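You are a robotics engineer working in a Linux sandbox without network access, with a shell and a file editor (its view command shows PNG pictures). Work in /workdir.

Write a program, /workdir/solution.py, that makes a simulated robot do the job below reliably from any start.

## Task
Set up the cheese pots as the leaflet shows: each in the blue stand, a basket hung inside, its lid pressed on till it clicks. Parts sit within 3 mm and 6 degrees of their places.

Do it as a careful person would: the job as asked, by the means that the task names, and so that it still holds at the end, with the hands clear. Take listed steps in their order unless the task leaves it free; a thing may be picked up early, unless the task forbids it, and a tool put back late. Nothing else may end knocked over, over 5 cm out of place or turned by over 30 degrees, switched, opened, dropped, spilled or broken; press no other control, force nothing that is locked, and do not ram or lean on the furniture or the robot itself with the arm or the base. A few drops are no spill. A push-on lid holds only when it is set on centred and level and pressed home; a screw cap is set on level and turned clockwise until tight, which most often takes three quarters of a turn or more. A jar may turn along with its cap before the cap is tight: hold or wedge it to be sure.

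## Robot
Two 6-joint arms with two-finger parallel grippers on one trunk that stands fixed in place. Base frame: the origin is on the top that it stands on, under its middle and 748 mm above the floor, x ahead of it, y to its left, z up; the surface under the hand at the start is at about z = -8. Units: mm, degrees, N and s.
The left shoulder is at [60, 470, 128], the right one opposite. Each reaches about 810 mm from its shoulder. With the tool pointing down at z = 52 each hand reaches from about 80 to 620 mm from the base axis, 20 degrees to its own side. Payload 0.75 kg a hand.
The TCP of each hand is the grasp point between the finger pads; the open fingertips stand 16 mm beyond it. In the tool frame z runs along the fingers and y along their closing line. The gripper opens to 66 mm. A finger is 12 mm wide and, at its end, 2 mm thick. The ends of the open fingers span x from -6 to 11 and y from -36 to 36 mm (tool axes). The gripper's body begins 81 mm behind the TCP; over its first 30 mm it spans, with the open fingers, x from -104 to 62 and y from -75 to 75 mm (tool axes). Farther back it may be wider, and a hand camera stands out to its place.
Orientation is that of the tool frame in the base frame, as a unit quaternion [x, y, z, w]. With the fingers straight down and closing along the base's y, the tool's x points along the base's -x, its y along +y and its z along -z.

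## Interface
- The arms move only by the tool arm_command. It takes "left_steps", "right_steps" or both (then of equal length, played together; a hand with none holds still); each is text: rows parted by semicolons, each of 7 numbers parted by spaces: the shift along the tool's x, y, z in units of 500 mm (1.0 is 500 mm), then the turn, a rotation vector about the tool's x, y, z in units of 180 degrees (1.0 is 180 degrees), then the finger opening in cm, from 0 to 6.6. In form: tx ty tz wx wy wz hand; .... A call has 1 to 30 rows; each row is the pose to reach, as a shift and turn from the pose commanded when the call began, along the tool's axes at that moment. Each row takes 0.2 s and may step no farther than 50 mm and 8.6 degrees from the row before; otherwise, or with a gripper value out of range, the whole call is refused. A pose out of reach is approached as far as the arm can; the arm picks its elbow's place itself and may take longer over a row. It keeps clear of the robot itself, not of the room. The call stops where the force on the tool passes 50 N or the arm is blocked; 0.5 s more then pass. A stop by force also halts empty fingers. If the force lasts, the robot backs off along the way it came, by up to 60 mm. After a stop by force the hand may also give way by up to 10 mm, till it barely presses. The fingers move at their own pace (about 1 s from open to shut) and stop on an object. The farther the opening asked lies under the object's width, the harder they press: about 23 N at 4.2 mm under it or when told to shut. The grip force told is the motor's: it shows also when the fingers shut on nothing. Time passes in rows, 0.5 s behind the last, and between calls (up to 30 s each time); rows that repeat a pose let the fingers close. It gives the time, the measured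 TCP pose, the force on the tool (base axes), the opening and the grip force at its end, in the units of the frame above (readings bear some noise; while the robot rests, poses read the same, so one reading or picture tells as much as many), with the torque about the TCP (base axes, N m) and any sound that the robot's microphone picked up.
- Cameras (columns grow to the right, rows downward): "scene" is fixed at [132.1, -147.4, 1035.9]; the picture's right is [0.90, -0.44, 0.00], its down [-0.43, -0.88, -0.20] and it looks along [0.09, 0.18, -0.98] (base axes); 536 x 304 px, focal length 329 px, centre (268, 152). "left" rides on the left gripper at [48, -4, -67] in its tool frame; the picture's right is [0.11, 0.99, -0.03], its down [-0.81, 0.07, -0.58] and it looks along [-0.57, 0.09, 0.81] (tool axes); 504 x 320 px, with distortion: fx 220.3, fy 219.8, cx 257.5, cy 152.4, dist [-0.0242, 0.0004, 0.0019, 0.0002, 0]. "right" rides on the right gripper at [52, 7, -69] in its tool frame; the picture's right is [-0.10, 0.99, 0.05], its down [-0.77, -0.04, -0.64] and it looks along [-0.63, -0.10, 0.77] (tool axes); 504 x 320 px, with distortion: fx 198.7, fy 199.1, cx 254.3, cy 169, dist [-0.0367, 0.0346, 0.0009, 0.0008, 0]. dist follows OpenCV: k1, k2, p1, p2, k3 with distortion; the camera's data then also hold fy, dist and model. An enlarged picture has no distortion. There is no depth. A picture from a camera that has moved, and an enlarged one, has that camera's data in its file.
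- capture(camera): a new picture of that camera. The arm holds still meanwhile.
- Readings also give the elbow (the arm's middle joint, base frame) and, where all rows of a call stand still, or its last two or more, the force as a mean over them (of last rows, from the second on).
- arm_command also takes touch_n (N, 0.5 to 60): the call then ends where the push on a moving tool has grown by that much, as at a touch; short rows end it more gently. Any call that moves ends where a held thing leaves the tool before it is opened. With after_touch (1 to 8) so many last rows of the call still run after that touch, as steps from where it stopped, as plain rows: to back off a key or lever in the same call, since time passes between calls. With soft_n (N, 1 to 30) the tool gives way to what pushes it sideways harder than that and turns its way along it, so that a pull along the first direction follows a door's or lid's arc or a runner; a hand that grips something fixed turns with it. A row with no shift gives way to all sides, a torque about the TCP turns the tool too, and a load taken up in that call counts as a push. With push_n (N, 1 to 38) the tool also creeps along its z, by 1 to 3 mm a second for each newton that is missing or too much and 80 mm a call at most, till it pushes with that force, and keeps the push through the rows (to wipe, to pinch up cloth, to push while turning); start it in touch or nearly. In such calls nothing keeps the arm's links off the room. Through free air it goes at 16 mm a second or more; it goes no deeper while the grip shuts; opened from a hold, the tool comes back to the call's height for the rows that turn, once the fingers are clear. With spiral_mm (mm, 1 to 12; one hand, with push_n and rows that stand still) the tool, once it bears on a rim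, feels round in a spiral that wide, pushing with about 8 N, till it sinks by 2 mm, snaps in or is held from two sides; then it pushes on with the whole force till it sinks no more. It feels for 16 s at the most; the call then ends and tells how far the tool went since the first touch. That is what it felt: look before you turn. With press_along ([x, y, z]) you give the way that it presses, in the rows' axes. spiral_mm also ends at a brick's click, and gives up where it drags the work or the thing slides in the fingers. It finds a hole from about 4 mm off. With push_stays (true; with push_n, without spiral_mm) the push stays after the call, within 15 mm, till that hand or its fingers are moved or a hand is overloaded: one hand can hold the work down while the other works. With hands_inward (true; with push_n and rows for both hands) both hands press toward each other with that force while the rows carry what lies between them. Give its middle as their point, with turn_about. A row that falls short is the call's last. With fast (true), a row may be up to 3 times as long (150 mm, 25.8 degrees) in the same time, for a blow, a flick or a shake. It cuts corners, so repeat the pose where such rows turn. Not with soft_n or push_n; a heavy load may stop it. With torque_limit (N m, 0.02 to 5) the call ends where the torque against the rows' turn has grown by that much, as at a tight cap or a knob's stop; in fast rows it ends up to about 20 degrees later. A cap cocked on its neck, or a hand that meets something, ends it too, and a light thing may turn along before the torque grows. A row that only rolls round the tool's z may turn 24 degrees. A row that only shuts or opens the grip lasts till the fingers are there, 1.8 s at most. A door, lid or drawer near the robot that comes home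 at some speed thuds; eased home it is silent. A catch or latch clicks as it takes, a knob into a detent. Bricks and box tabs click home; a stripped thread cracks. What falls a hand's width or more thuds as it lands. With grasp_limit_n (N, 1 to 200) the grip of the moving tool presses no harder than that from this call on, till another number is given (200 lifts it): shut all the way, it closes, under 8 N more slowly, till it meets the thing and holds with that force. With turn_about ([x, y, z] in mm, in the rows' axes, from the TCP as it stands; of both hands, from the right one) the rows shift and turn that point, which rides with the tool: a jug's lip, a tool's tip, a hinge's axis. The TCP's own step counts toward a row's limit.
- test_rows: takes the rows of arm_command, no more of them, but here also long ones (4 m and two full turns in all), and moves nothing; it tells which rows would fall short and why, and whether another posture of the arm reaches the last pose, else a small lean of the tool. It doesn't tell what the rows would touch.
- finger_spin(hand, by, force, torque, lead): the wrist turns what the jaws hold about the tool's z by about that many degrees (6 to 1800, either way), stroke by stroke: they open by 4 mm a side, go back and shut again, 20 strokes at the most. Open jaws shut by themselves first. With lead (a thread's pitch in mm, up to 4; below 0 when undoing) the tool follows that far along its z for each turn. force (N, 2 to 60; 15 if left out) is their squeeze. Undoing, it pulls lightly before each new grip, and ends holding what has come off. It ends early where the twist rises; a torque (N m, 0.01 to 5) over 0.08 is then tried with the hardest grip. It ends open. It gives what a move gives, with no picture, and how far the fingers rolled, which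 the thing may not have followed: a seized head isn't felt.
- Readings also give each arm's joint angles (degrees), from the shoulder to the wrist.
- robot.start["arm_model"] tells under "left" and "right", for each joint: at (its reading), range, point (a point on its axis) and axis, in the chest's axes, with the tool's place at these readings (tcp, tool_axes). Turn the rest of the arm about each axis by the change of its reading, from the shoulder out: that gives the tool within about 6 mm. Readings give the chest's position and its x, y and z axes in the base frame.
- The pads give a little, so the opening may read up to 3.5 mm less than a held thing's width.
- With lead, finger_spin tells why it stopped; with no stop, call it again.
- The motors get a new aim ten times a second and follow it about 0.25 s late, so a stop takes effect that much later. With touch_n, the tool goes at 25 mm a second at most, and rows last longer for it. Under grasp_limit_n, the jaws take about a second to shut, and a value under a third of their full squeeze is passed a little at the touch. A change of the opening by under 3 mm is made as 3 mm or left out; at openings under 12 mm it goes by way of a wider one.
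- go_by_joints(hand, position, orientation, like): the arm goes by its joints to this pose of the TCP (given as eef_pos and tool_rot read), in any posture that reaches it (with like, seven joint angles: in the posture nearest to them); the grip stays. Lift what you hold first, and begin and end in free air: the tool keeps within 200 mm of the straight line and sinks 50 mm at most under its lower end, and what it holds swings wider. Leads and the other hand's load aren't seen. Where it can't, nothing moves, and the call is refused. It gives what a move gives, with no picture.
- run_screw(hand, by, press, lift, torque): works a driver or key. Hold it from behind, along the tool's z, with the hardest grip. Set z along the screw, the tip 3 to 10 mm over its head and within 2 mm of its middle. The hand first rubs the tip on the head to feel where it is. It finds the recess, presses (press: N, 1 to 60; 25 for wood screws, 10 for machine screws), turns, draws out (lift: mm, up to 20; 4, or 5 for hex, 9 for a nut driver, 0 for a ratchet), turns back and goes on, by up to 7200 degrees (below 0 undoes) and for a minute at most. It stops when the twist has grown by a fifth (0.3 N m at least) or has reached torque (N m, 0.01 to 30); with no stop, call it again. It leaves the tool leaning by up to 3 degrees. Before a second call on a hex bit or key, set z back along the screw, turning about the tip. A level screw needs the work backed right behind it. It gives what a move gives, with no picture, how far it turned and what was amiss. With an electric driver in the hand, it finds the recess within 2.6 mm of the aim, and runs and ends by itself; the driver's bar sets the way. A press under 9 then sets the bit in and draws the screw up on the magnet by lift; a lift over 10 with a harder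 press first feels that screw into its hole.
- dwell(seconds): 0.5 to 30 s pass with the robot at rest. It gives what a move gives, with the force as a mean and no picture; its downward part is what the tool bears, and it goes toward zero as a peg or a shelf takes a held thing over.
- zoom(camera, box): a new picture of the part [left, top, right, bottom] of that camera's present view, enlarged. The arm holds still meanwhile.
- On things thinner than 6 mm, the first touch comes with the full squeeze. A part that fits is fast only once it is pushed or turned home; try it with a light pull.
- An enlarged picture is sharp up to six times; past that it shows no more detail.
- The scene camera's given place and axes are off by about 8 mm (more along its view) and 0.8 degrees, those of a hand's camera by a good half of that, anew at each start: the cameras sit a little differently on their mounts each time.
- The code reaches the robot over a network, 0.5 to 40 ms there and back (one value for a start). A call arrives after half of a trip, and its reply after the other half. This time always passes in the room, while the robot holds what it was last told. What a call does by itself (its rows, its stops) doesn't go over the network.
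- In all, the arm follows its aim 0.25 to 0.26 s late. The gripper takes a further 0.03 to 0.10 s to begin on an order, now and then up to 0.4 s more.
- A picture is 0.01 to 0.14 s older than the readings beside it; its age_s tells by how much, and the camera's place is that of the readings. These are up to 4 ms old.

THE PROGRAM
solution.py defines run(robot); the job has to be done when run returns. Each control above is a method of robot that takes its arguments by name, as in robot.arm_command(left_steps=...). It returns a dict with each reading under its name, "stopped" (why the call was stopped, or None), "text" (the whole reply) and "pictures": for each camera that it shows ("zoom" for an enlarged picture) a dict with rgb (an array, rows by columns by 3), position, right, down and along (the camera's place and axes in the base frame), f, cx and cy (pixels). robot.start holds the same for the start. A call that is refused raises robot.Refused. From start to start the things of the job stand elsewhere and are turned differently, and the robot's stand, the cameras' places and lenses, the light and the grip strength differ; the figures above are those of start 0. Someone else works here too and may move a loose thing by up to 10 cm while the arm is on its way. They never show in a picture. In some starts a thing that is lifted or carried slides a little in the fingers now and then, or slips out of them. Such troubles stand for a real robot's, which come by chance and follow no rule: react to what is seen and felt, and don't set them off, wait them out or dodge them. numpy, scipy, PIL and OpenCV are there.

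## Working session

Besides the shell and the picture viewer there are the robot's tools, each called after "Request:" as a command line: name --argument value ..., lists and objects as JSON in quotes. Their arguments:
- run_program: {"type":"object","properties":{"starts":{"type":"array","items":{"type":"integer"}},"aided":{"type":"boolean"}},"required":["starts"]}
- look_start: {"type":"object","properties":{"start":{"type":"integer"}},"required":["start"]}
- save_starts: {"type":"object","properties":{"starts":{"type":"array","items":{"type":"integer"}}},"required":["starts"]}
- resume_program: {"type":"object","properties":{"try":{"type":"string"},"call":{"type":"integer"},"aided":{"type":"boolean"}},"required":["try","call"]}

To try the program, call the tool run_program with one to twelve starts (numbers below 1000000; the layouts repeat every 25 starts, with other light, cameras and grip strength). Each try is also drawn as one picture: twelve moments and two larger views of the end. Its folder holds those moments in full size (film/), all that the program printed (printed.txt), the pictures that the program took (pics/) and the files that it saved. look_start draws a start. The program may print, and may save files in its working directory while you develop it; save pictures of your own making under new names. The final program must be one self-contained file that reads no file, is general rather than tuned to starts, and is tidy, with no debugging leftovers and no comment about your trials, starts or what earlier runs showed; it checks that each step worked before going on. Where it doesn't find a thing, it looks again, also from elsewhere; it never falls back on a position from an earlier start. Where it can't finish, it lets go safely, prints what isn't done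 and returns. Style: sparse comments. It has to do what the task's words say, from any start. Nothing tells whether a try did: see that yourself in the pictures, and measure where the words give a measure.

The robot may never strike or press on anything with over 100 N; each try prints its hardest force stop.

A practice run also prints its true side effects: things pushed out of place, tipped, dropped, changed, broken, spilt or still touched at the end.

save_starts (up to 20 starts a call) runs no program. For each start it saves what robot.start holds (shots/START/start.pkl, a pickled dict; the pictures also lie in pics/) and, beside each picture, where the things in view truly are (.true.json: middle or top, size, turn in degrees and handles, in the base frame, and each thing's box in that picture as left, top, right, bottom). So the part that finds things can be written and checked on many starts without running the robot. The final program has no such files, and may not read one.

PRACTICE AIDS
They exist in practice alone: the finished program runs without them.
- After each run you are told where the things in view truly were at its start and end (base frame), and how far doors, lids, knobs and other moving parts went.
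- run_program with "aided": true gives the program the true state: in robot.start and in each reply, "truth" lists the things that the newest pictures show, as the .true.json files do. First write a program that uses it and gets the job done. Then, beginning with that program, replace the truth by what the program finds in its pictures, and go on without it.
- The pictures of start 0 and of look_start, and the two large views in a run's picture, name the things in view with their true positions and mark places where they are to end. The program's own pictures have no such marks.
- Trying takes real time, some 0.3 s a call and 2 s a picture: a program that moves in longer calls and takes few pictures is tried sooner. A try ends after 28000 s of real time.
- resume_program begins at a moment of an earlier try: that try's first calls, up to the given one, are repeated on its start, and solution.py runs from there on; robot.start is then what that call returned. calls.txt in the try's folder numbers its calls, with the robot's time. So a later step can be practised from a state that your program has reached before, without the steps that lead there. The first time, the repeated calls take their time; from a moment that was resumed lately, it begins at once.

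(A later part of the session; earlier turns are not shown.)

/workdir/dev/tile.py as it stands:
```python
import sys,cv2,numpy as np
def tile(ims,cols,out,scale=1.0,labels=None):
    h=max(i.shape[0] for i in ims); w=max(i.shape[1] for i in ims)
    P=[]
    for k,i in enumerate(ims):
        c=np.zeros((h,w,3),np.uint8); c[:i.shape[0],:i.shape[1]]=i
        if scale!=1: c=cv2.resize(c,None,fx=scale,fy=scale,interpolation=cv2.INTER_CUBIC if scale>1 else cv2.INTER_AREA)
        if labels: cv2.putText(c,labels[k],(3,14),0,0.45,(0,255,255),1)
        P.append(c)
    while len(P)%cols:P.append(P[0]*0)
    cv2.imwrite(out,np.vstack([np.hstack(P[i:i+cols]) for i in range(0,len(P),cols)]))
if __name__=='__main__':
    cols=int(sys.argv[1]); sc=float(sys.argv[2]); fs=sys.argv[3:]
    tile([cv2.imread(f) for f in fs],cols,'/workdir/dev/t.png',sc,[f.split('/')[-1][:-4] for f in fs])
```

View /workdir/dev/t.png

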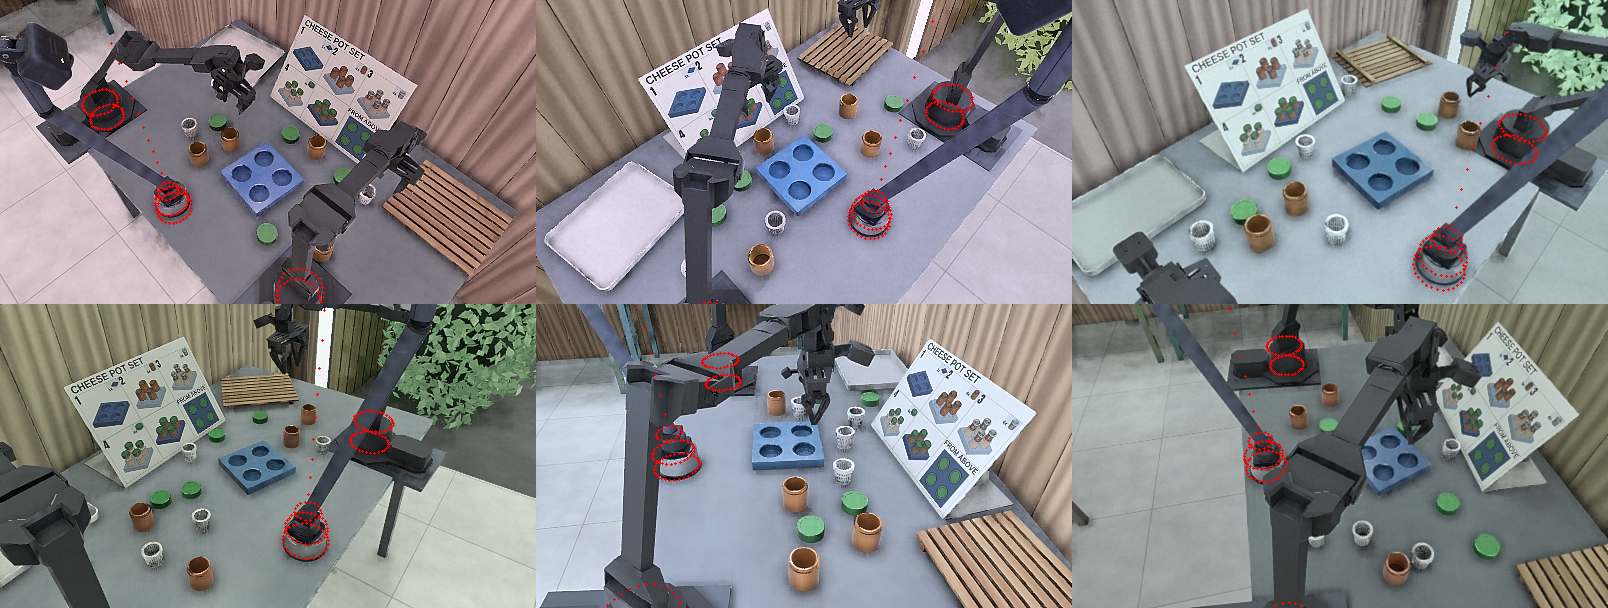

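```bash
cd /workdir/dev; mkdir -p src
cat > mk.sh <<'E'
#!/bin/bash
cd /workdir/dev; cat src/*.py "$@" > ../solution.py; python3 -m py_compile ../solution.py
E
chmod +x mk.sh
cat > src/1_arm.py <<'E'
"""Sets up the cheese pots: pots into the stand, baskets into the pots, lids pressed on.

Lengths are in mm, angles in radians unless named otherwise; poses are 4x4 matrices.
"""
import itertools

import cv2
import numpy as np
from numpy.linalg import inv, norm, solve
from scipy.spatial.transform import Rotation

DEG = np.pi / 180
UP = np.array([0.0, 0.0, 1.0])


def turn(vector):
    return cv2.Rodrigues(np.array(vector, float))[0]


def rz(angle):
    c, s = np.cos(angle), np.sin(angle)
    return np.array([[c, -s, 0], [s, c, 0], [0, 0, 1]])


def ry(angle):
    c, s = np.cos(angle), np.sin(angle)
    return np.array([[c, 0, s], [0, 1, 0], [-s, 0, c]])


def frame(position, axes=np.eye(3)):
    pose = np.eye(4)
    pose[:3, :3], pose[:3, 3] = axes, position
    return pose


def apply(pose, points):
    return np.asarray(points) @ pose[:3, :3].T + pose[:3, 3]


def raised(pose, height):
    return frame(UP * height) @ pose


def bearing(vector):
    return np.arctan2(vector[1], vector[0])


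def heading(angle):
    return np.array([np.cos(angle), np.sin(angle), 0.0])


class Arm:
    """One arm as its motors read it, moved with allowance for joint sag and stiction."""

    OPEN = 66.0

    def __init__(self, robot, name):
        self.robot, self.name = robot, name
        self.side = 1 if name == "left" else -1
        model = robot.start["arm_model"][name]
        joints = np.array([model["point"][i] for i in (1, 3, 5)] + [model["tcp"]])
        self.shoulder = joints[0] + robot.start["chest position"]
        self.upper, self.fore, self.hand = norm(np.diff(joints, axis=0), axis=1)
        self.stiction = np.array([0.2, 0.5, 0.42, 0.04, 0.08, 0.2]) * DEG
        self.opening = self.OPEN
        self.read(robot.start)
        self.aim = self.q - self.sag(self.q)

    def read(self, reply):
        angles = np.delete(reply[self.name + "_joint angles"], 2)
        signs = [-self.side, 1, 1, -self.side, 1, -self.side]
        q = (angles * signs + [0, 11.22, -11.22, 0, 0, 0]) * DEG
        # The TCP reading is finer than the joint readings.
        jac = self.jacobian(q)
        miss = reply[self.name + "_eef_pos"] - self.forward(q)[:3, 3]
        self.q = q + jac.T @ solve(jac @ jac.T + 130.0**2 * np.eye(3), miss)
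        self.pose = self.forward(self.q)
        self.width = reply[self.name + "_grip_width"]
        self.force = np.array(reply.get(self.name + "_mean force", reply[self.name + "_ft_force"]))
        self.reply = reply

    def forward(self, q):
        upper = rz(q[0]) @ ry(q[1])
        fore = upper @ ry(q[2])
        tool = fore @ rz(q[3]) @ ry(q[4]) @ rz(q[5])
        reach = self.upper * upper[:, 2] + self.fore * fore[:, 2] + self.hand * tool[:, 2]
        return frame(self.shoulder + reach, tool)

    def jacobian(self, q):
        here = self.forward(q)[:3, 3]
        return np.array([self.forward(q + step)[:3, 3] - here for step in 1e-5 * np.eye(6)]).T / 1e-5

    def bend(self, out, up):
        """Shoulder and elbow angles that put the wrist at this place in the arm's plane."""
        cosine = (out**2 + up**2 - self.upper**2 - self.fore**2) / (2 * self.upper * self.fore)
        elbow = np.arccos(np.clip(cosine, -1, np.cos(10 * DEG)))
        lean = np.arctan2(self.fore * np.sin(elbow), self.upper + self.fore * np.cos(elbow))
        return np.arctan2(out, up) - lean, elbow

    def inverse(self, pose):
        wrist = apply(pose, [0, 0, -self.hand]) - self.shoulder
        waist = bearing(wrist)
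        shoulder, elbow = self.bend(norm(wrist[:2]), wrist[2])
        m = (rz(waist) @ ry(shoulder + elbow)).T @ pose[:3, :3]
        pitch = np.arccos(np.clip(m[2, 2], -1, 1))
        return np.array([waist, shoulder, elbow, bearing(m[:, 2]), pitch, np.arctan2(m[2, 1], -m[2, 0])])

    def reaches(self, pose):
        _, shoulder, elbow, twist, pitch, roll = self.inverse(pose) / DEG
        return (20 < elbow < 158 and shoulder < 78 and abs(twist) < 70
                and 12 < pitch < 120 and abs(roll) < 160)

    @staticmethod
    def sag(q):
        upper, fore, hand = np.sin(np.cumsum(q[[1, 2, 4]]))
        return np.array([0, 0.8 * upper + 0.7 * fore, 0.45 * fore, 0, 0.35 * hand, 0]) * DEG

    def between(self, start, end, share):
        """Joints part way along a path that is straight in the arm's own plane."""
        q = start + share * (end - start)
        tips = []
        for joints in (start, end):
            slopes = np.cumsum(joints[[1, 2, 4]])
            tips.append(np.array([np.sin(slopes), np.cos(slopes)]) @ [self.upper, self.fore, self.hand])
        slope = q[1] + q[2] + q[4]
        wrist = tips[0] + share * (tips[1] - tips[0]) - self.hand * np.array([np.sin(slope), np.cos(slope)])
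        q[1], q[2] = self.bend(*wrist)
        q[4] = slope - q[1] - q[2]
        return q

    def send(self, aims):
        """Plays joint aims, one a row."""
        poses = [self.forward(self.aim)]
        for aim in aims:
            step = inv(poses[-1]) @ self.forward(aim)
            angle = Rotation.from_matrix(step[:3, :3]).magnitude()
            count = int(max(norm(step[:3, 3]) / 46, angle / (8 * DEG))) + 1
            poses += [self.forward(self.aim + (aim - self.aim) * (i + 1) / count) for i in range(count)]
            self.aim = aim
        for first in range(0, len(poses) - 1, 30):
            rows = []
            for pose in poses[first + 1:first + 31]:
                step = inv(poses[first]) @ pose
                spin = Rotation.from_matrix(step[:3, :3]).as_rotvec() / np.pi
                rows.append(" ".join(f"{v:.6f}" for v in [*step[:3, 3] / 500, *spin, self.opening / 10]))
            self.read(self.robot.arm_command(**{self.name + "_steps": "; ".join(rows)}))
            if self.reply["stopped"]:
                self.aim = self.q - self.sag(self.q)
                return False
        return True

    def move(self, *poses, pace=30.0, free=True):
        """Goes through the poses at about `pace` mm a row; `free` says that nothing is touched."""
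        q = self.q
        lead = self.aim + self.sag(q) - q
        aims = []
        for pose in poses:
            start, end = q, self.inverse(pose)
            step = inv(self.forward(start)) @ pose
            swing = max(Rotation.from_matrix(step[:3, :3]).magnitude(), abs(end - start)[5])
            count = int(max(norm(step[:3, 3]) / pace, swing / (5 * DEG))) + 2
            for share in (1 - np.cos(np.pi * np.arange(1, count + 1) / count)) / 2:
                last, q = q, self.between(start, end, share)
                lead = np.clip(lead + self.stiction * (q - last) / (0.02 * DEG), -self.stiction, self.stiction)
                aims.append(q + lead - self.sag(q))
        went = self.send(aims + aims[-1:] * 2)
        if went and free:
            left = np.clip(self.aim + self.sag(self.q) - self.q, -self.stiction, self.stiction)
            sliding = (self.q - start) * np.sign(lead) > 0.06 * DEG
            self.aim = self.q + np.where(sliding, lead, left) - self.sag(self.q)
        return went

    def grip(self, opening):
        self.opening = float(np.clip(opening, 0, self.OPEN))
        self.send([self.aim] * 2)
E
cat > x_survey.py <<'E'

import pickle
np.set_printoptions(precision=2,suppress=True,linewidth=200)
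def vantage(arm,az,r,z,pitch):
    a=-arm.side*az*DEG
    return frame(arm.shoulder*[1,1,0]+r*heading(a)+z*UP,rz(a)@ry(np.pi-pitch*DEG))
def run(robot):
    arms=[Arm(robot,n) for n in('left','right')]; log=[]; rng=np.random.default_rng(0); mv=[]
    for a in arms: a.move(raised(a.pose,max(0,200-a.pose[2,3])),vantage(a,0,220,220,0))
    for a in arms:
        for v in ((5,240,260,-15),(55,240,260,-15),(100,240,260,-15),(95,240,270,20),(70,260,270,22),(45,260,270,22),(15,240,270,20)):
            a.move(vantage(a,*v)); log.append((a.name,a.q.copy(),{k:v for k,v in a.reply.items() if k!='truth'},robot.capture(camera=a.name)))
        if FINE:
            for r in (300,520):
                T=vantage(a,65,r,130,0)
                for k in range(4):
                    T=frame([*rng.uniform(-4,4,2),(-20,-20,20,20)[k]])@T; o=[]
                    for i in range(3):
                        q0,a0=a.q,a.aim; a.move(T,pace=6); o.append((a.pose[:3,3]-T[:3,3])@rz(a.q[0])); e=(a.q-a.inverse(T))/DEG
                        if i==0: e0=e
                    print(a.name,r,*o,e0)
        a.move(vantage(a,0,220,220,0))
    pickle.dump((robot.start,log),open('survey.pkl','wb'))
FINE=True
E
./mk.sh x_survey.py
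```

```text
(no output)
```

Request:
run_program --starts '[20]' --aided true

```text
start 20: the program ran to its end; ended at 156 s after 84 calls; force stops 0; side effects: none; picture: runs/008_start20/film.png
truly, at the start (base frame, mm): blue stoneware stand middle [100.0, -171.0, 6.0], turned -103.0 degrees; brown cheese pot middle [240.0, -198.0, 23.0], turned 51.0 degrees; white draining basket middle [136.0, 107.0, 17.0], turned 87.0 degrees; brown cheese pot middle [104.0, 283.0, 23.0], turned -122.0 degrees; white draining basket middle [-104.0, -219.0, 17.0], turned 35.0 degrees; brown cheese pot middle [234.0, -294.0, 23.0], turned 56.0 degrees; white draining basket middle [115.0, -319.0, 17.0], turned -176.0 degrees; brown cheese pot middle [218.0, 217.0, 23.0], turned 134.0 degrees; white draining basket middle [-17.0, 115.0, 17.0], turned -101.0 degrees; green lid middle [240.0, 44.0, 3.0], turned -175.0 degrees; green lid middle [275.0, 153.0, 3.0], turned -87.0 degrees; green lid middle [203.0, -383.0, 3.0], turned -3.0 degrees; green lid middle [245.0, -470.0, 3.0], turned -15.0 degrees; draining rack middle [362.0, -581.0, 3.0], turned -125.0 degrees; white whey tray middle [474.0, 336.0, 4.0], turned -95.0 degrees; cheese pot leaflet middle [448.0, -129.0, 133.0], turned -94.0 degrees
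truly, at the end (base frame, mm): blue stoneware stand middle [100.0, -171.0, 6.0], turned -103.0 degrees; brown cheese pot middle [240.0, -198.0, 23.0], turned 51.0 degrees; white draining basket middle [136.0, 107.0, 17.0], turned 87.0 degrees; brown cheese pot middle [104.0, 283.0, 23.0], turned -122.0 degrees; white draining basket middle [-104.0, -219.0, 17.0], turned 35.0 degrees; brown cheese pot middle [234.0, -294.0, 23.0], turned 56.0 degrees; white draining basket middle [115.0, -319.0, 17.0], turned -176.0 degrees; brown cheese pot middle [274.0, 223.0, 23.0], turned 136.0 degrees; white draining basket middle [-17.0, 115.0, 17.0], turned -101.0 degrees; green lid middle [240.0, 44.0, 3.0], turned -175.0 degrees; green lid middle [275.0, 153.0, 3.0], turned -87.0 degrees; green lid middle [203.0, -383.0, 3.0], turned -3.0 degrees; green lid middle [245.0, -470.0, 3.0], turned -15.0 degrees; draining rack middle [362.0, -581.0, 3.0], turned -125.0 degrees; white whey tray middle [474.0, 336.0, 4.0], turned -95.0 degrees; cheese pot leaflet middle [448.0, -129.0, 133.0], turned -94.0 degrees
left 300 [-0.94  0.48 -0.55] [ 0.81 -0.15  1.07] [-0.97 -0.16 -1.43] [ 0.34  0.04  0.07 -0.41  0.16  0.56]
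left 300 [ 0.82  0.07 -0.54] [ 0.33 -0.49  0.21] [-2.13 -0.08 -0.27] [ 0.19  0.24 -0.15 -0.3  -0.02  0.29]
left 300 [ 0.21 -0.84  0.19] [ 0.28  0.38 -0.18] [ 0.27  0.38 -0.27] [-0.21 -0.12  0.09  0.09 -0.19 -0.19]
left 300 [-0.15 -0.86  0.86] [0.2  0.08 0.67] [ 0.59  0.01 -1.42] [-0.17 -0.03 -0.14  0.01  0.26 -0.39]
left 520 [-1.17  4.66  2.41] [ 0.68 -3.46  0.58] [ 0.67 -1.9  -0.31] [ 0.51 -0.21 -0.1   0.    0.47  0.4 ]
left 520 [-0.33  1.18  0.62] [-0.07  0.42 -0.41] [ 0.78  0.69 -4.86] [ 0.08 -0.44  0.65  0.12 -0.62 -0.06]
left 520 [-1.84 -1.35 -2.22] [0.63 1.06 5.41] [0.66 0.25 2.2 ] [-0.04 -0.27  0.9  -0.29 -0.46  0.13]
left 520 [-0.99 -0.67 -0.59] [ 0.13 -0.65 -0.21] [ 0.85 -0.2  -0.79] [-0.03 -0.25  0.55 -0.1  -0.27 -0.13]
right 300 [ 0.46 -3.91 -2.55] [ 0.07  0.68 -0.09] [0.93 1.07 0.85] [-0.88  0.43  0.06  0.23 -0.26 -0.53]
right 300 [ 0.3   0.14 -0.26] [ 0.36 -0.6   0.6 ] [-0.36  0.84 -1.39] [-0.04  0.18 -0.15  0.11  0.13  0.05]
right 300 [-0.69 -1.12  1.48] [ 0.36  0.28 -0.48] [-0.33  0.54 -0.06] [-0.23 -0.12 -0.18  0.02  0.5  -0.16]
right 300 [-0.48 -0.43  0.14] [-0.24 -0.31 -0.26] [ 0.24 -0.13 -0.68] [-0.14 -0.17  0.15  0.09 -0.09 -0.12]
right 520 [-0.23 -0.34  2.99] [1.64 0.07 0.54] [-1.25  0.96 -3.26] [-0.07 -0.07 -0.46  0.1   0.59  0.14]
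right 520 [-2.59  0.74 -1.36] [ 2.31 -1.25  0.34] [ 0.59 -1.09 -0.87] [ 0.16  0.06  0.17 -0.2   0.53  0.15]
right 520 [-0.95 -0.18 -1.31] [-0.03  0.07  2.21] [1.32 0.91 1.72] [-0.02 -0.11  0.45  0.01 -0.22  0.14]
right 520 [ 0.1   1.31 -2.19] [ 0.27  0.2  -0.11] [-0.33 -0.95  0.53] [ 0.17  0.4  -0.29 -0.08  0.27  0.03]
```

```bash
cd /workdir/dev; cat > x_id.py <<'E'

import pickle
np.set_printoptions(precision=2,suppress=True,linewidth=250)
def vantage(arm,az,r,z,pitch):
    a=-arm.side*az*DEG
    return frame(arm.shoulder*[1,1,0]+r*heading(a)+z*UP,rz(a)@ry(np.pi-pitch*DEG))
def run(robot):
    a=Arm(robot,'left'); out=open('id.txt','w')
    def trace(tag,T):
        o=[(a.q-a.inverse(T))/DEG]
        for i in range(3): a.read(robot.dwell(seconds=.5)); o.append((a.q-a.inverse(T))/DEG)
        print(tag,*o,file=out)
    a.move(vantage(a,0,220,220,0))
    T=vantage(a,65,500,130,0); a.move(T); trace('big',T)
    T=vantage(a,60,500,110,0); a.move(T,pace=8); trace('mid',T)
    base=a.inverse(T)
    for j,st in ((0,.08),(1,.16),(2,.16),(3,.08),(4,.08)):
        a0=base-a.sag(base); a.send([a0]*2); q0=a.q.copy(); seq=list(range(1,8))+list(range(6,-8,-1))+list(range(-6,4)); o=[]
        for k in seq:
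            a.send([a0+np.eye(6)[j]*k*st*DEG]); o.append((a.q-base)/DEG)
        o=np.array(o); print('joint',j,'others sd',np.diff(o,axis=0).std(0),'\n',(np.array(seq)*st*100).round().astype(int),'\n',(o[:,j]*100).round().astype(int),file=out)
E
./mk.sh x_id.py
```

```text
(no output)
```

Request:
run_program --starts '[9]' --aided true

```text
start 9: the program ran to its end; ended at 132 s after 169 calls; force stops 0; side effects: none; picture: runs/009_start9/film.png
truly, at the start (base frame, mm): 
truly, at the end (base frame, mm):
```

```bash
cd /workdir; cat $(ls -d runs/*start9 | tail -1)/id.txt; python3 dev/tile.py 4 0.75 $(ls runs/008_start20/pics/*.png | grep -v 000_)
```

```text
big [ 0.22 -0.31  0.07  0.21 -0.01 -0.1 ] [ 0.22 -0.31  0.07  0.21 -0.01 -0.1 ] [ 0.22 -0.31  0.07  0.21 -0.01 -0.1 ] [ 0.22 -0.31  0.07  0.21 -0.01 -0.1 ]
mid [-0.21  0.47 -1.08 -0.1   0.72  0.3 ] [-0.21  0.47 -1.08 -0.1   0.72  0.3 ] [-0.21  0.47 -1.08 -0.1   0.72  0.3 ] [-0.21  0.47 -1.08 -0.1   0.72  0.3 ]
joint 0 others sd [0.07 0.01 0.04 0.01 0.07 0.02] 
 [  8  16  24  32  40  48  56  48  40  32  24  16   8   0  -8 -16 -24 -32 -40 -48 -56 -48 -40 -32 -24 -16  -8   0   8  16  24] 
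 [-18 -16 -12  -7  13  14  20  20  20  20  20  20  20  20  20  20   5   5 -12 -12 -28 -30 -30 -30 -30 -30 -30 -30 -30 -30 -18]
joint 1 others sd [0.01 0.1  0.06 0.09 0.25 0.  ] 
 [  16   32   48   64   80   96  112   96   80   64   48   32   16    0  -16  -32  -48  -64  -80  -96 -112  -96  -80  -64  -48  -32  -16    0   16   32   48] 
 [ 51  49  48  47  48  46  46  46  48  48  49  47  47  48  47  50  51  11   9  10 -33 -35 -33 -35 -35 -32 -38 -36 -37 -34 -38]
joint 2 others sd [0.02 0.01 0.22 0.05 0.24 0.  ] 
 [  16   32   48   64   80   96  112   96   80   64   48   32   16    0  -16  -32  -48  -64  -80  -96 -112  -96  -80  -64  -48  -32  -16    0   16   32   48] 
 [ 38  35  79 122 120 123 145 153 152 129 129  94  78  76  56  48  30 -16 -19 -32 -60 -60 -59 -44 -33 -29  19  46  49  50  81]
joint 3 others sd [0.01 0.   0.05 0.14 0.05 0.  ] 
 [  8  16  24  32  40  48  56  48  40  32  24  16   8   0  -8 -16 -24 -32 -40 -48 -56 -48 -40 -32 -24 -16  -8   0   8  16  24] 
 [ 20  20  20  49  49  49  49  49  49  49  49  50  50  50  50 -10 -20 -20 -20 -19 -19 -19 -19 -19 -19 -20  10  11  11  11  11]
joint 4 others sd [0.01 0.   0.04 0.04 0.18 0.02] 
 [  8  16  24  32  40  48  56  48  40  32  24  16   8   0  -8 -16 -24 -32 -40 -48 -56 -48 -40 -32 -24 -16  -8   0   8  16  24] 
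 [-28 -28 -28 -32   1   2   1   1   1  11  11  11  18  20 -66 -67 -57 -57 -57 -48 -48 -48 -48 -48 -48 -49 -50 -50 -20 -20 -20]
```

View /workdir/dev/t.png

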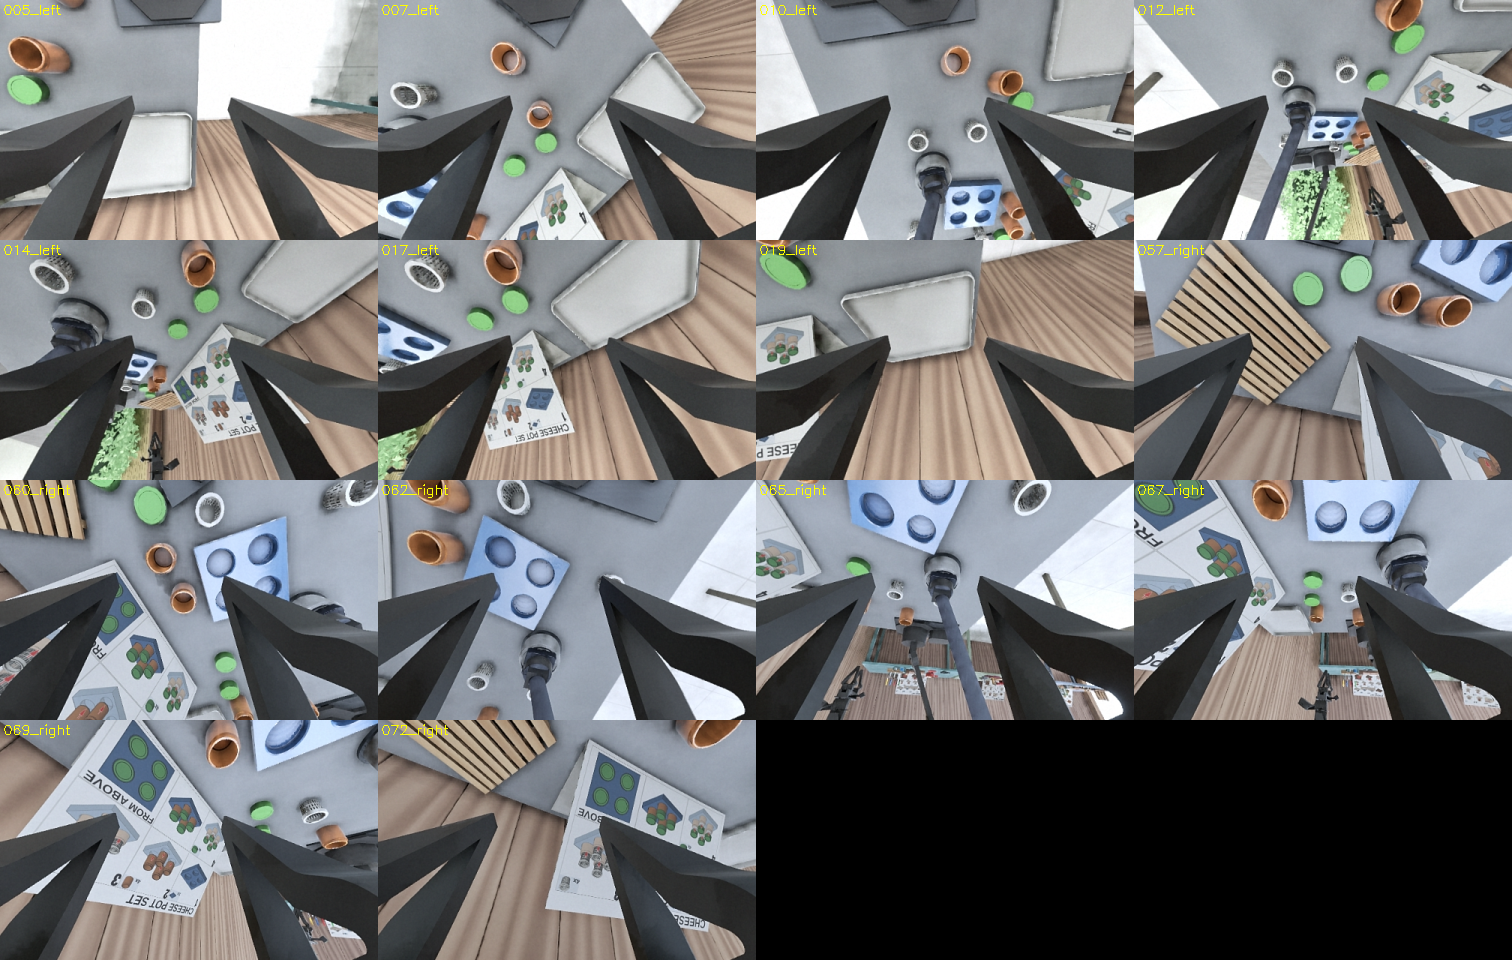

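```bash
cd /workdir/dev
cat > x_id.py <<'E'

import pickle
np.set_printoptions(precision=2,suppress=True,linewidth=250)
def vantage(arm,az,r,z,pitch):
    a=-arm.side*az*DEG
    return frame(arm.shoulder*[1,1,0]+r*heading(a)+z*UP,rz(a)@ry(np.pi-pitch*DEG))
def run(robot):
    a=Arm(robot,'left'); out=open('id.txt','w'); rng=np.random.default_rng(0)
    a.move(vantage(a,0,220,220,0))
    T=vantage(a,62,500,120,0); a.move(T)
    base=a.inverse(T)
    for k in range(3): a.send([a.aim]*5); print('hold',(a.q-base)/DEG,file=out)
    for off,n,w in (([1,-1.6,-1.6,-1.5,1.5,1.5],1,2),([1,-1.6,-1.6,-1.5,1.5,1.5],3,2),([1,-1.6,-1.6,-1.5,1.5,1.5],6,2),([.7,-1.3,-1.2,-1,1.2,1],2,2),([1.5,-3,-2,-3,4,3],4,2),([0,-2.4,1.5,0,1,0],4,2)):
        E=[];P=[]
        for k in range(8):
            q=base+rng.uniform(-.2,.2,6)*DEG*(np.array(off)!=0); a0=q-a.sag(q); o=np.array(off)*DEG
            a.send([a0+o]*w+[a0+o*(1-(i+1)/n) for i in range(n)]+[a0]); E.append((a.q-q)/DEG); P.append((a.pose-a.forward(q))[:3,3]@rz(q[0]))
        print(off,n,'mean',np.mean(E,0),'sd',np.std(E[1:],0),'pos',np.mean(P,0),np.std(P[1:],0),file=out)
        if n==3: print(np.array(E),file=out)
E
./mk.sh x_id.py
```

```text
(no output)
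```

Request:
run_program --starts '[9,34]' --aided true

```text
start 9: the program ran to its end; ended at 97 s after 53 calls; force stops 0; side effects: none; picture: runs/010_start9/film.png
truly, at the start (base frame, mm): 
truly, at the end (base frame, mm):

start 34: the program ran to its end; ended at 98 s after 53 calls; force stops 0; side effects: none; picture: runs/010_start34/film.png
truly, at the start (base frame, mm): blue stoneware stand middle [270.0, -124.0, 14.0], turned -9.0 degrees; brown cheese pot middle [478.0, -69.0, 32.0], turned 106.0 degrees; white draining basket middle [578.0, -324.0, 25.0], turned 94.0 degrees; brown cheese pot middle [322.0, 237.0, 32.0], turned -69.0 degrees; white draining basket middle [336.0, 93.0, 25.0], turned -84.0 degrees; brown cheese pot middle [205.0, -379.0, 32.0], turned 177.0 degrees; white draining basket middle [198.0, 124.0, 25.0], turned -100.0 degrees; brown cheese pot middle [419.0, 327.0, 32.0], turned -18.0 degrees; white draining basket middle [301.0, -484.0, 25.0], turned -69.0 degrees; green lid middle [462.0, 66.0, 11.0], turned 43.0 degrees; green lid middle [409.0, 218.0, 11.0], turned -82.0 degrees; green lid middle [300.0, -367.0, 11.0], turned 156.0 degrees; green lid middle [430.0, -360.0, 11.0], turned 41.0 degrees; cheese pot leaflet middle [636.0, -64.0, 132.0], turned -86.0 degrees; white whey tray middle [616.0, 404.0, 10.0], turned -88.0 degrees
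truly, at the end (base frame, mm): blue stoneware stand middle [270.0, -124.0, 14.0], turned -9.0 degrees; brown cheese pot middle [478.0, -69.0, 32.0], turned 106.0 degrees; white draining basket middle [578.0, -324.0, 25.0], turned 94.0 degrees; brown cheese pot middle [322.0, 237.0, 32.0], turned -69.0 degrees; white draining basket middle [336.0, 93.0, 25.0], turned -84.0 degrees; brown cheese pot middle [205.0, -379.0, 32.0], turned 177.0 degrees; white draining basket middle [198.0, 124.0, 25.0], turned -100.0 degrees; brown cheese pot middle [419.0, 327.0, 32.0], turned -18.0 degrees; white draining basket middle [301.0, -484.0, 25.0], turned -69.0 degrees; green lid middle [462.0, 66.0, 11.0], turned 43.0 degrees; green lid middle [409.0, 218.0, 11.0], turned -82.0 degrees; green lid middle [300.0, -367.0, 11.0], turned 156.0 degrees; green lid middle [430.0, -360.0, 11.0], turned 41.0 degrees; cheese pot leaflet middle [636.0, -64.0, 132.0], turned -86.0 degrees
```

```bash
cd /workdir; cat runs/010*/id.txt
```

```text
hold [ 0.53 -0.26  0.71 -0.09 -0.39  0.2 ]
hold [ 0.53 -0.26  0.71 -0.09 -0.39  0.2 ]
hold [ 0.53 -0.26  0.71 -0.09 -0.39  0.2 ]
[1, -1.6, -1.6, -1.5, 1.5, 1.5] 1 mean [ 0.04 -0.29 -0.74 -0.16  0.27  0.29] sd [0.11 0.14 0.25 0.13 0.17 0.26] pos [ 2.13 -0.24  6.41] [0.73 0.74 0.86]
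[1, -1.6, -1.6, -1.5, 1.5, 1.5] 3 mean [ 0.02 -0.39 -0.68 -0.07  0.37  0.25] sd [0.1  0.15 0.17 0.13 0.11 0.18] pos [ 1.51 -0.04  6.91] [0.47 0.81 0.66]
[[ 0.03 -0.37 -0.63 -0.11  0.21  0.08]
 [ 0.18 -0.24 -0.71 -0.11  0.47  0.48]
 [ 0.06 -0.41 -0.58 -0.02  0.41  0.23]
 [-0.06 -0.42 -0.7  -0.13  0.48  0.03]
 [ 0.05 -0.14 -1.    0.04  0.45  0.1 ]
 [ 0.1  -0.38 -0.8  -0.31  0.51  0.59]
 [-0.06 -0.58 -0.46  0.13  0.18  0.21]
 [-0.14 -0.57 -0.53 -0.03  0.28  0.32]]
[1, -1.6, -1.6, -1.5, 1.5, 1.5] 6 mean [-0.01 -0.25 -0.75 -0.07  0.43  0.15] sd [0.08 0.06 0.12 0.13 0.11 0.19] pos [ 1.6  -0.35  6.1 ] [0.34 0.6  0.74]
[0.7, -1.3, -1.2, -1, 1.2, 1] 2 mean [ 0.01 -0.31 -0.7  -0.13  0.34  0.28] sd [0.06 0.12 0.19 0.09 0.14 0.16] pos [ 1.71 -0.38  6.38] [0.29 0.43 0.74]
[1.5, -3, -2, -3, 4, 3] 4 mean [-0.02 -0.31 -0.78 -0.11  0.44  0.24] sd [0.04 0.15 0.27 0.09 0.2  0.12] pos [ 1.7  -0.58  6.77] [0.62 0.19 1.16]
[0, -2.4, 1.5, 0, 1, 0] 4 mean [-0.21 -0.29 -0.07  0.1   0.44  0.2 ] sd [0.01 0.13 0.19 0.   0.16 0.  ] pos [-1.22 -1.52  2.92] [0.46 0.07 0.31]
hold [ 0.21 -0.18 -0.3   0.2   0.37  0.  ]
hold [ 0.21 -0.18 -0.3   0.2   0.37  0.  ]
hold [ 0.21 -0.18 -0.3   0.2   0.37  0.  ]
[1, -1.6, -1.6, -1.5, 1.5, 1.5] 1 mean [ 0.16 -0.43 -0.59 -0.14  0.23  0.32] sd [0.08 0.16 0.21 0.12 0.15 0.16] pos [1.67 0.93 6.86] [0.68 0.36 0.53]
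[1, -1.6, -1.6, -1.5, 1.5, 1.5] 3 mean [ 0.19 -0.3  -0.64 -0.22  0.3   0.24] sd [0.08 0.13 0.27 0.13 0.13 0.15] pos [1.61 0.87 5.94] [0.81 0.48 1.17]
[[ 0.17 -0.44 -0.5  -0.09  0.35  0.18]
 [ 0.06 -0.39 -0.16 -0.12  0.03  0.18]
 [ 0.26 -0.42 -0.75 -0.43  0.38  0.23]
 [ 0.18 -0.27 -0.83 -0.26  0.25  0.43]
 [ 0.18 -0.21 -0.81 -0.29  0.25  0.2 ]
 [ 0.24  0.   -0.89 -0.33  0.39  0.49]
 [ 0.1  -0.28 -0.84  0.01  0.47  0.01]
 [ 0.31 -0.38 -0.33 -0.25  0.27  0.22]]
[1, -1.6, -1.6, -1.5, 1.5, 1.5] 6 mean [ 0.15 -0.28 -0.66 -0.12  0.28  0.28] sd [0.02 0.11 0.19 0.05 0.18 0.18] pos [1.79 0.91 5.88] [0.25 0.21 1.05]
[0.7, -1.3, -1.2, -1, 1.2, 1] 2 mean [ 0.07 -0.21 -0.71 -0.09  0.29  0.33] sd [0.09 0.12 0.16 0.14 0.13 0.18] pos [1.94 0.32 5.55] [0.56 0.97 1.21]
[1.5, -3, -2, -3, 4, 3] 4 mean [ 0.15 -0.19 -0.91 -0.16  0.52  0.3 ] sd [0.05 0.17 0.29 0.12 0.23 0.14] pos [1.91 0.8  6.41] [0.64 0.5  0.97]
[0, -2.4, 1.5, 0, 1, 0] 4 mean [-0.03 -0.13 -0.31 -0.01  0.6   0.1 ] sd [0.01 0.16 0.21 0.   0.13 0.  ] pos [-0.77 -0.32  2.75] [0.56 0.08 0.47]
```

```bash
cd /workdir/dev; df -h /workdir | tail -1
python3 - <<'E'
s=open('src/1_arm.py').read()
s=s.replace('''    OPEN = 66.0
''','''    OPEN = 66.0
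    DRAG = np.array([0.1, 0.42, 0.42, 0.05, 0.15, 0.1]) * DEG
    SWING = np.array([0.9, 0, 0, -1.4, 0, 1.5]) * DEG
''')
s=s.replace('''        self.stiction = np.array([0.2, 0.5, 0.42, 0.04, 0.08, 0.2]) * DEG
''','')
s=s.replace('''        self.read(robot.start)
        self.aim = self.q - self.sag(self.q)
''','''        self.read(robot.start)
        self.goal, self.way = self.q, np.zeros(6)
''')
s=s[:s.index('    def send(self, aims):')]+'''    def aim(self):
        """The joint command that brings the arm to its goal, coming the way it last went."""
        return self.goal + self.DRAG * self.way - self.sag(self.goal)

    def send(self, aims):
        """Plays joint commands, one a row; the first is the one that stands now."""
        poses = [self.forward(aims[0])]
        for last, aim in zip(aims, aims[1:]):
            step = inv(poses[-1]) @ self.forward(aim)
            angle = Rotation.from_matrix(step[:3, :3]).magnitude()
            count = int(max(norm(step[:3, 3]) / 46, angle / (8 * DEG))) + 1
            poses += [self.forward(last + (aim - last) * (i + 1) / count) for i in range(count)]
        for first in range(0, len(poses) - 1, 30):
            rows = []
            for pose in poses[first + 1:first + 31]:
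                step = inv(poses[first]) @ pose
                spin = Rotation.from_matrix(step[:3, :3]).as_rotvec() / np.pi
                rows.append(" ".join(f"{v:.6f}" for v in [*step[:3, 3] / 500, *spin, self.opening / 10]))
            self.read(self.robot.arm_command(**{self.name + "_steps": "; ".join(rows)}))
            if self.reply["stopped"]:
                self.goal, self.way = self.q, np.zeros(6)
                return False
        return True

    def route(self, end, shares):
        """Advances the goal to `end` and gives the joint commands on the way."""
        start, aims = self.goal, []
        for share in shares:
            q = self.between(start, end, share)
            self.way = np.clip(self.way + (q - self.goal) / (0.12 * DEG), -1, 1)
            self.goal = q
            aims.append(self.aim())
        return aims

    def glide(self, end, pace):
        step = inv(self.forward(self.goal)) @ self.forward(end)
        swing = max(Rotation.from_matrix(step[:3, :3]).magnitude(), abs(end - self.goal)[5])
        count = int(max(norm(step[:3, 3]) / pace, swing / (5 * DEG))) + 2
        return self.route(end, (1 - np.cos(np.pi * np.arange(1, count + 1) / count)) / 2)

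    def move(self, *poses, pace=28.0):
        """Goes through the poses at about `pace` mm a row; false if the call was stopped."""
        aims = [self.aim()]
        for pose in poses:
            aims += self.glide(self.inverse(pose), pace)
        return self.send(aims + aims[-1:])

    def settle(self, pose):
        """Comes down on a pose in free air, every joint always from the same side.

        Sticking joints jump past small corrections, but they repeat a run-up well.
        """
        aims = [self.aim()] + self.glide(self.inverse(raised(pose, 16)) + self.SWING, 20)
        aims += self.route(self.inverse(pose), np.linspace(0, 1, 7))
        went = self.send(aims + aims[-1:])
        self.goal = self.q
        return went

    def grip(self, opening):
        self.opening = float(np.clip(opening, 0, self.OPEN))
        self.send([self.aim()] * 3)
'''
open('src/1_arm.py','w').write(s)
E
cat > rec.py <<'E'


# ---- development recorder (not part of the final program)
import pickle as _pickle, traceback as _tb
np.set_printoptions(precision=2,suppress=True,linewidth=220)
_REC=[]; _LOG=[]; _SNAP={}
def dbg(*a): _LOG.append('[%d] '%len(_REC)+' '.join(('%.2f'%x if isinstance(x,float) else str(x)) for x in a))
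class _Rec:
    def __init__(s,robot): s._r=robot; s.start=robot.start; s.Refused=robot.Refused; s.truth=robot.start.get('truth')
    def __getattr__(s,n):
        def call(**k):
            r=getattr(s._r,n)(**k); s.truth=r.get('truth') or s.truth
            _REC.append((n,k,{**r,'pictures':{c:{a:b for a,b in p.items() if a!='rgb'} for c,p in r['pictures'].items()}}))
            odd={a:b for a,b in r.items() if b and not a.startswith(('left_','right_','chest','left joints','right joints')) and a not in('text','clock','truth','pictures','taken')}
            if odd: dbg('REPLY',odd)
            return r
        return call
_run=run
def run(robot):
    global ROBOT
    ROBOT=_Rec(robot)
    try: _run(ROBOT)
    except Exception: dbg(_tb.format_exc()); print(_tb.format_exc()[-600:]); raise
    finally:
        _pickle.dump(({**robot.start,'pictures':{}},_REC,_SNAP),open('rec.pkl','wb')); open('dbg.txt','w').write('\n'.join(_LOG)+'\n')
E
cat > x_survey.py <<'E'

def vantage(arm,az,r,z,pitch):
    a=-arm.side*az*DEG
    return frame(arm.shoulder*[1,1,0]+r*heading(a)+z*UP,rz(a)@ry(np.pi-pitch*DEG))
def run(robot):
    arms=[Arm(robot,n) for n in('left','right')]
    for a in arms: a.move(raised(a.pose,max(0,200-a.pose[2,3])),vantage(a,0,220,220,0))
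    for a in arms:
        for v in ((5,240,260,-15),(55,240,260,-15),(105,240,260,-15),(90,240,270,20),(65,260,270,22),(42,260,270,20),(12,240,270,15)):
            a.move(vantage(a,*v)); robot.capture(camera=a.name)
        for T in (vantage(a,65,480,130,0),vantage(a,40,250,110,0)):
            a.move(raised(T,16)); o=[]
            for i in range(3): a.settle(T); o.append((a.pose-T)[:3,3]@rz(a.q[0]))
            D=raised(a.pose,-20); a.move(D,pace=4); dbg(a.name,*o,'down',(a.pose-D)[:3,3]@rz(a.q[0])); a.move(T)
        a.move(vantage(a,0,220,220,0))
E
./mk.sh x_survey.py rec.py
```

```text
/dev/vda        252G  1.6G   80G   2% /
```

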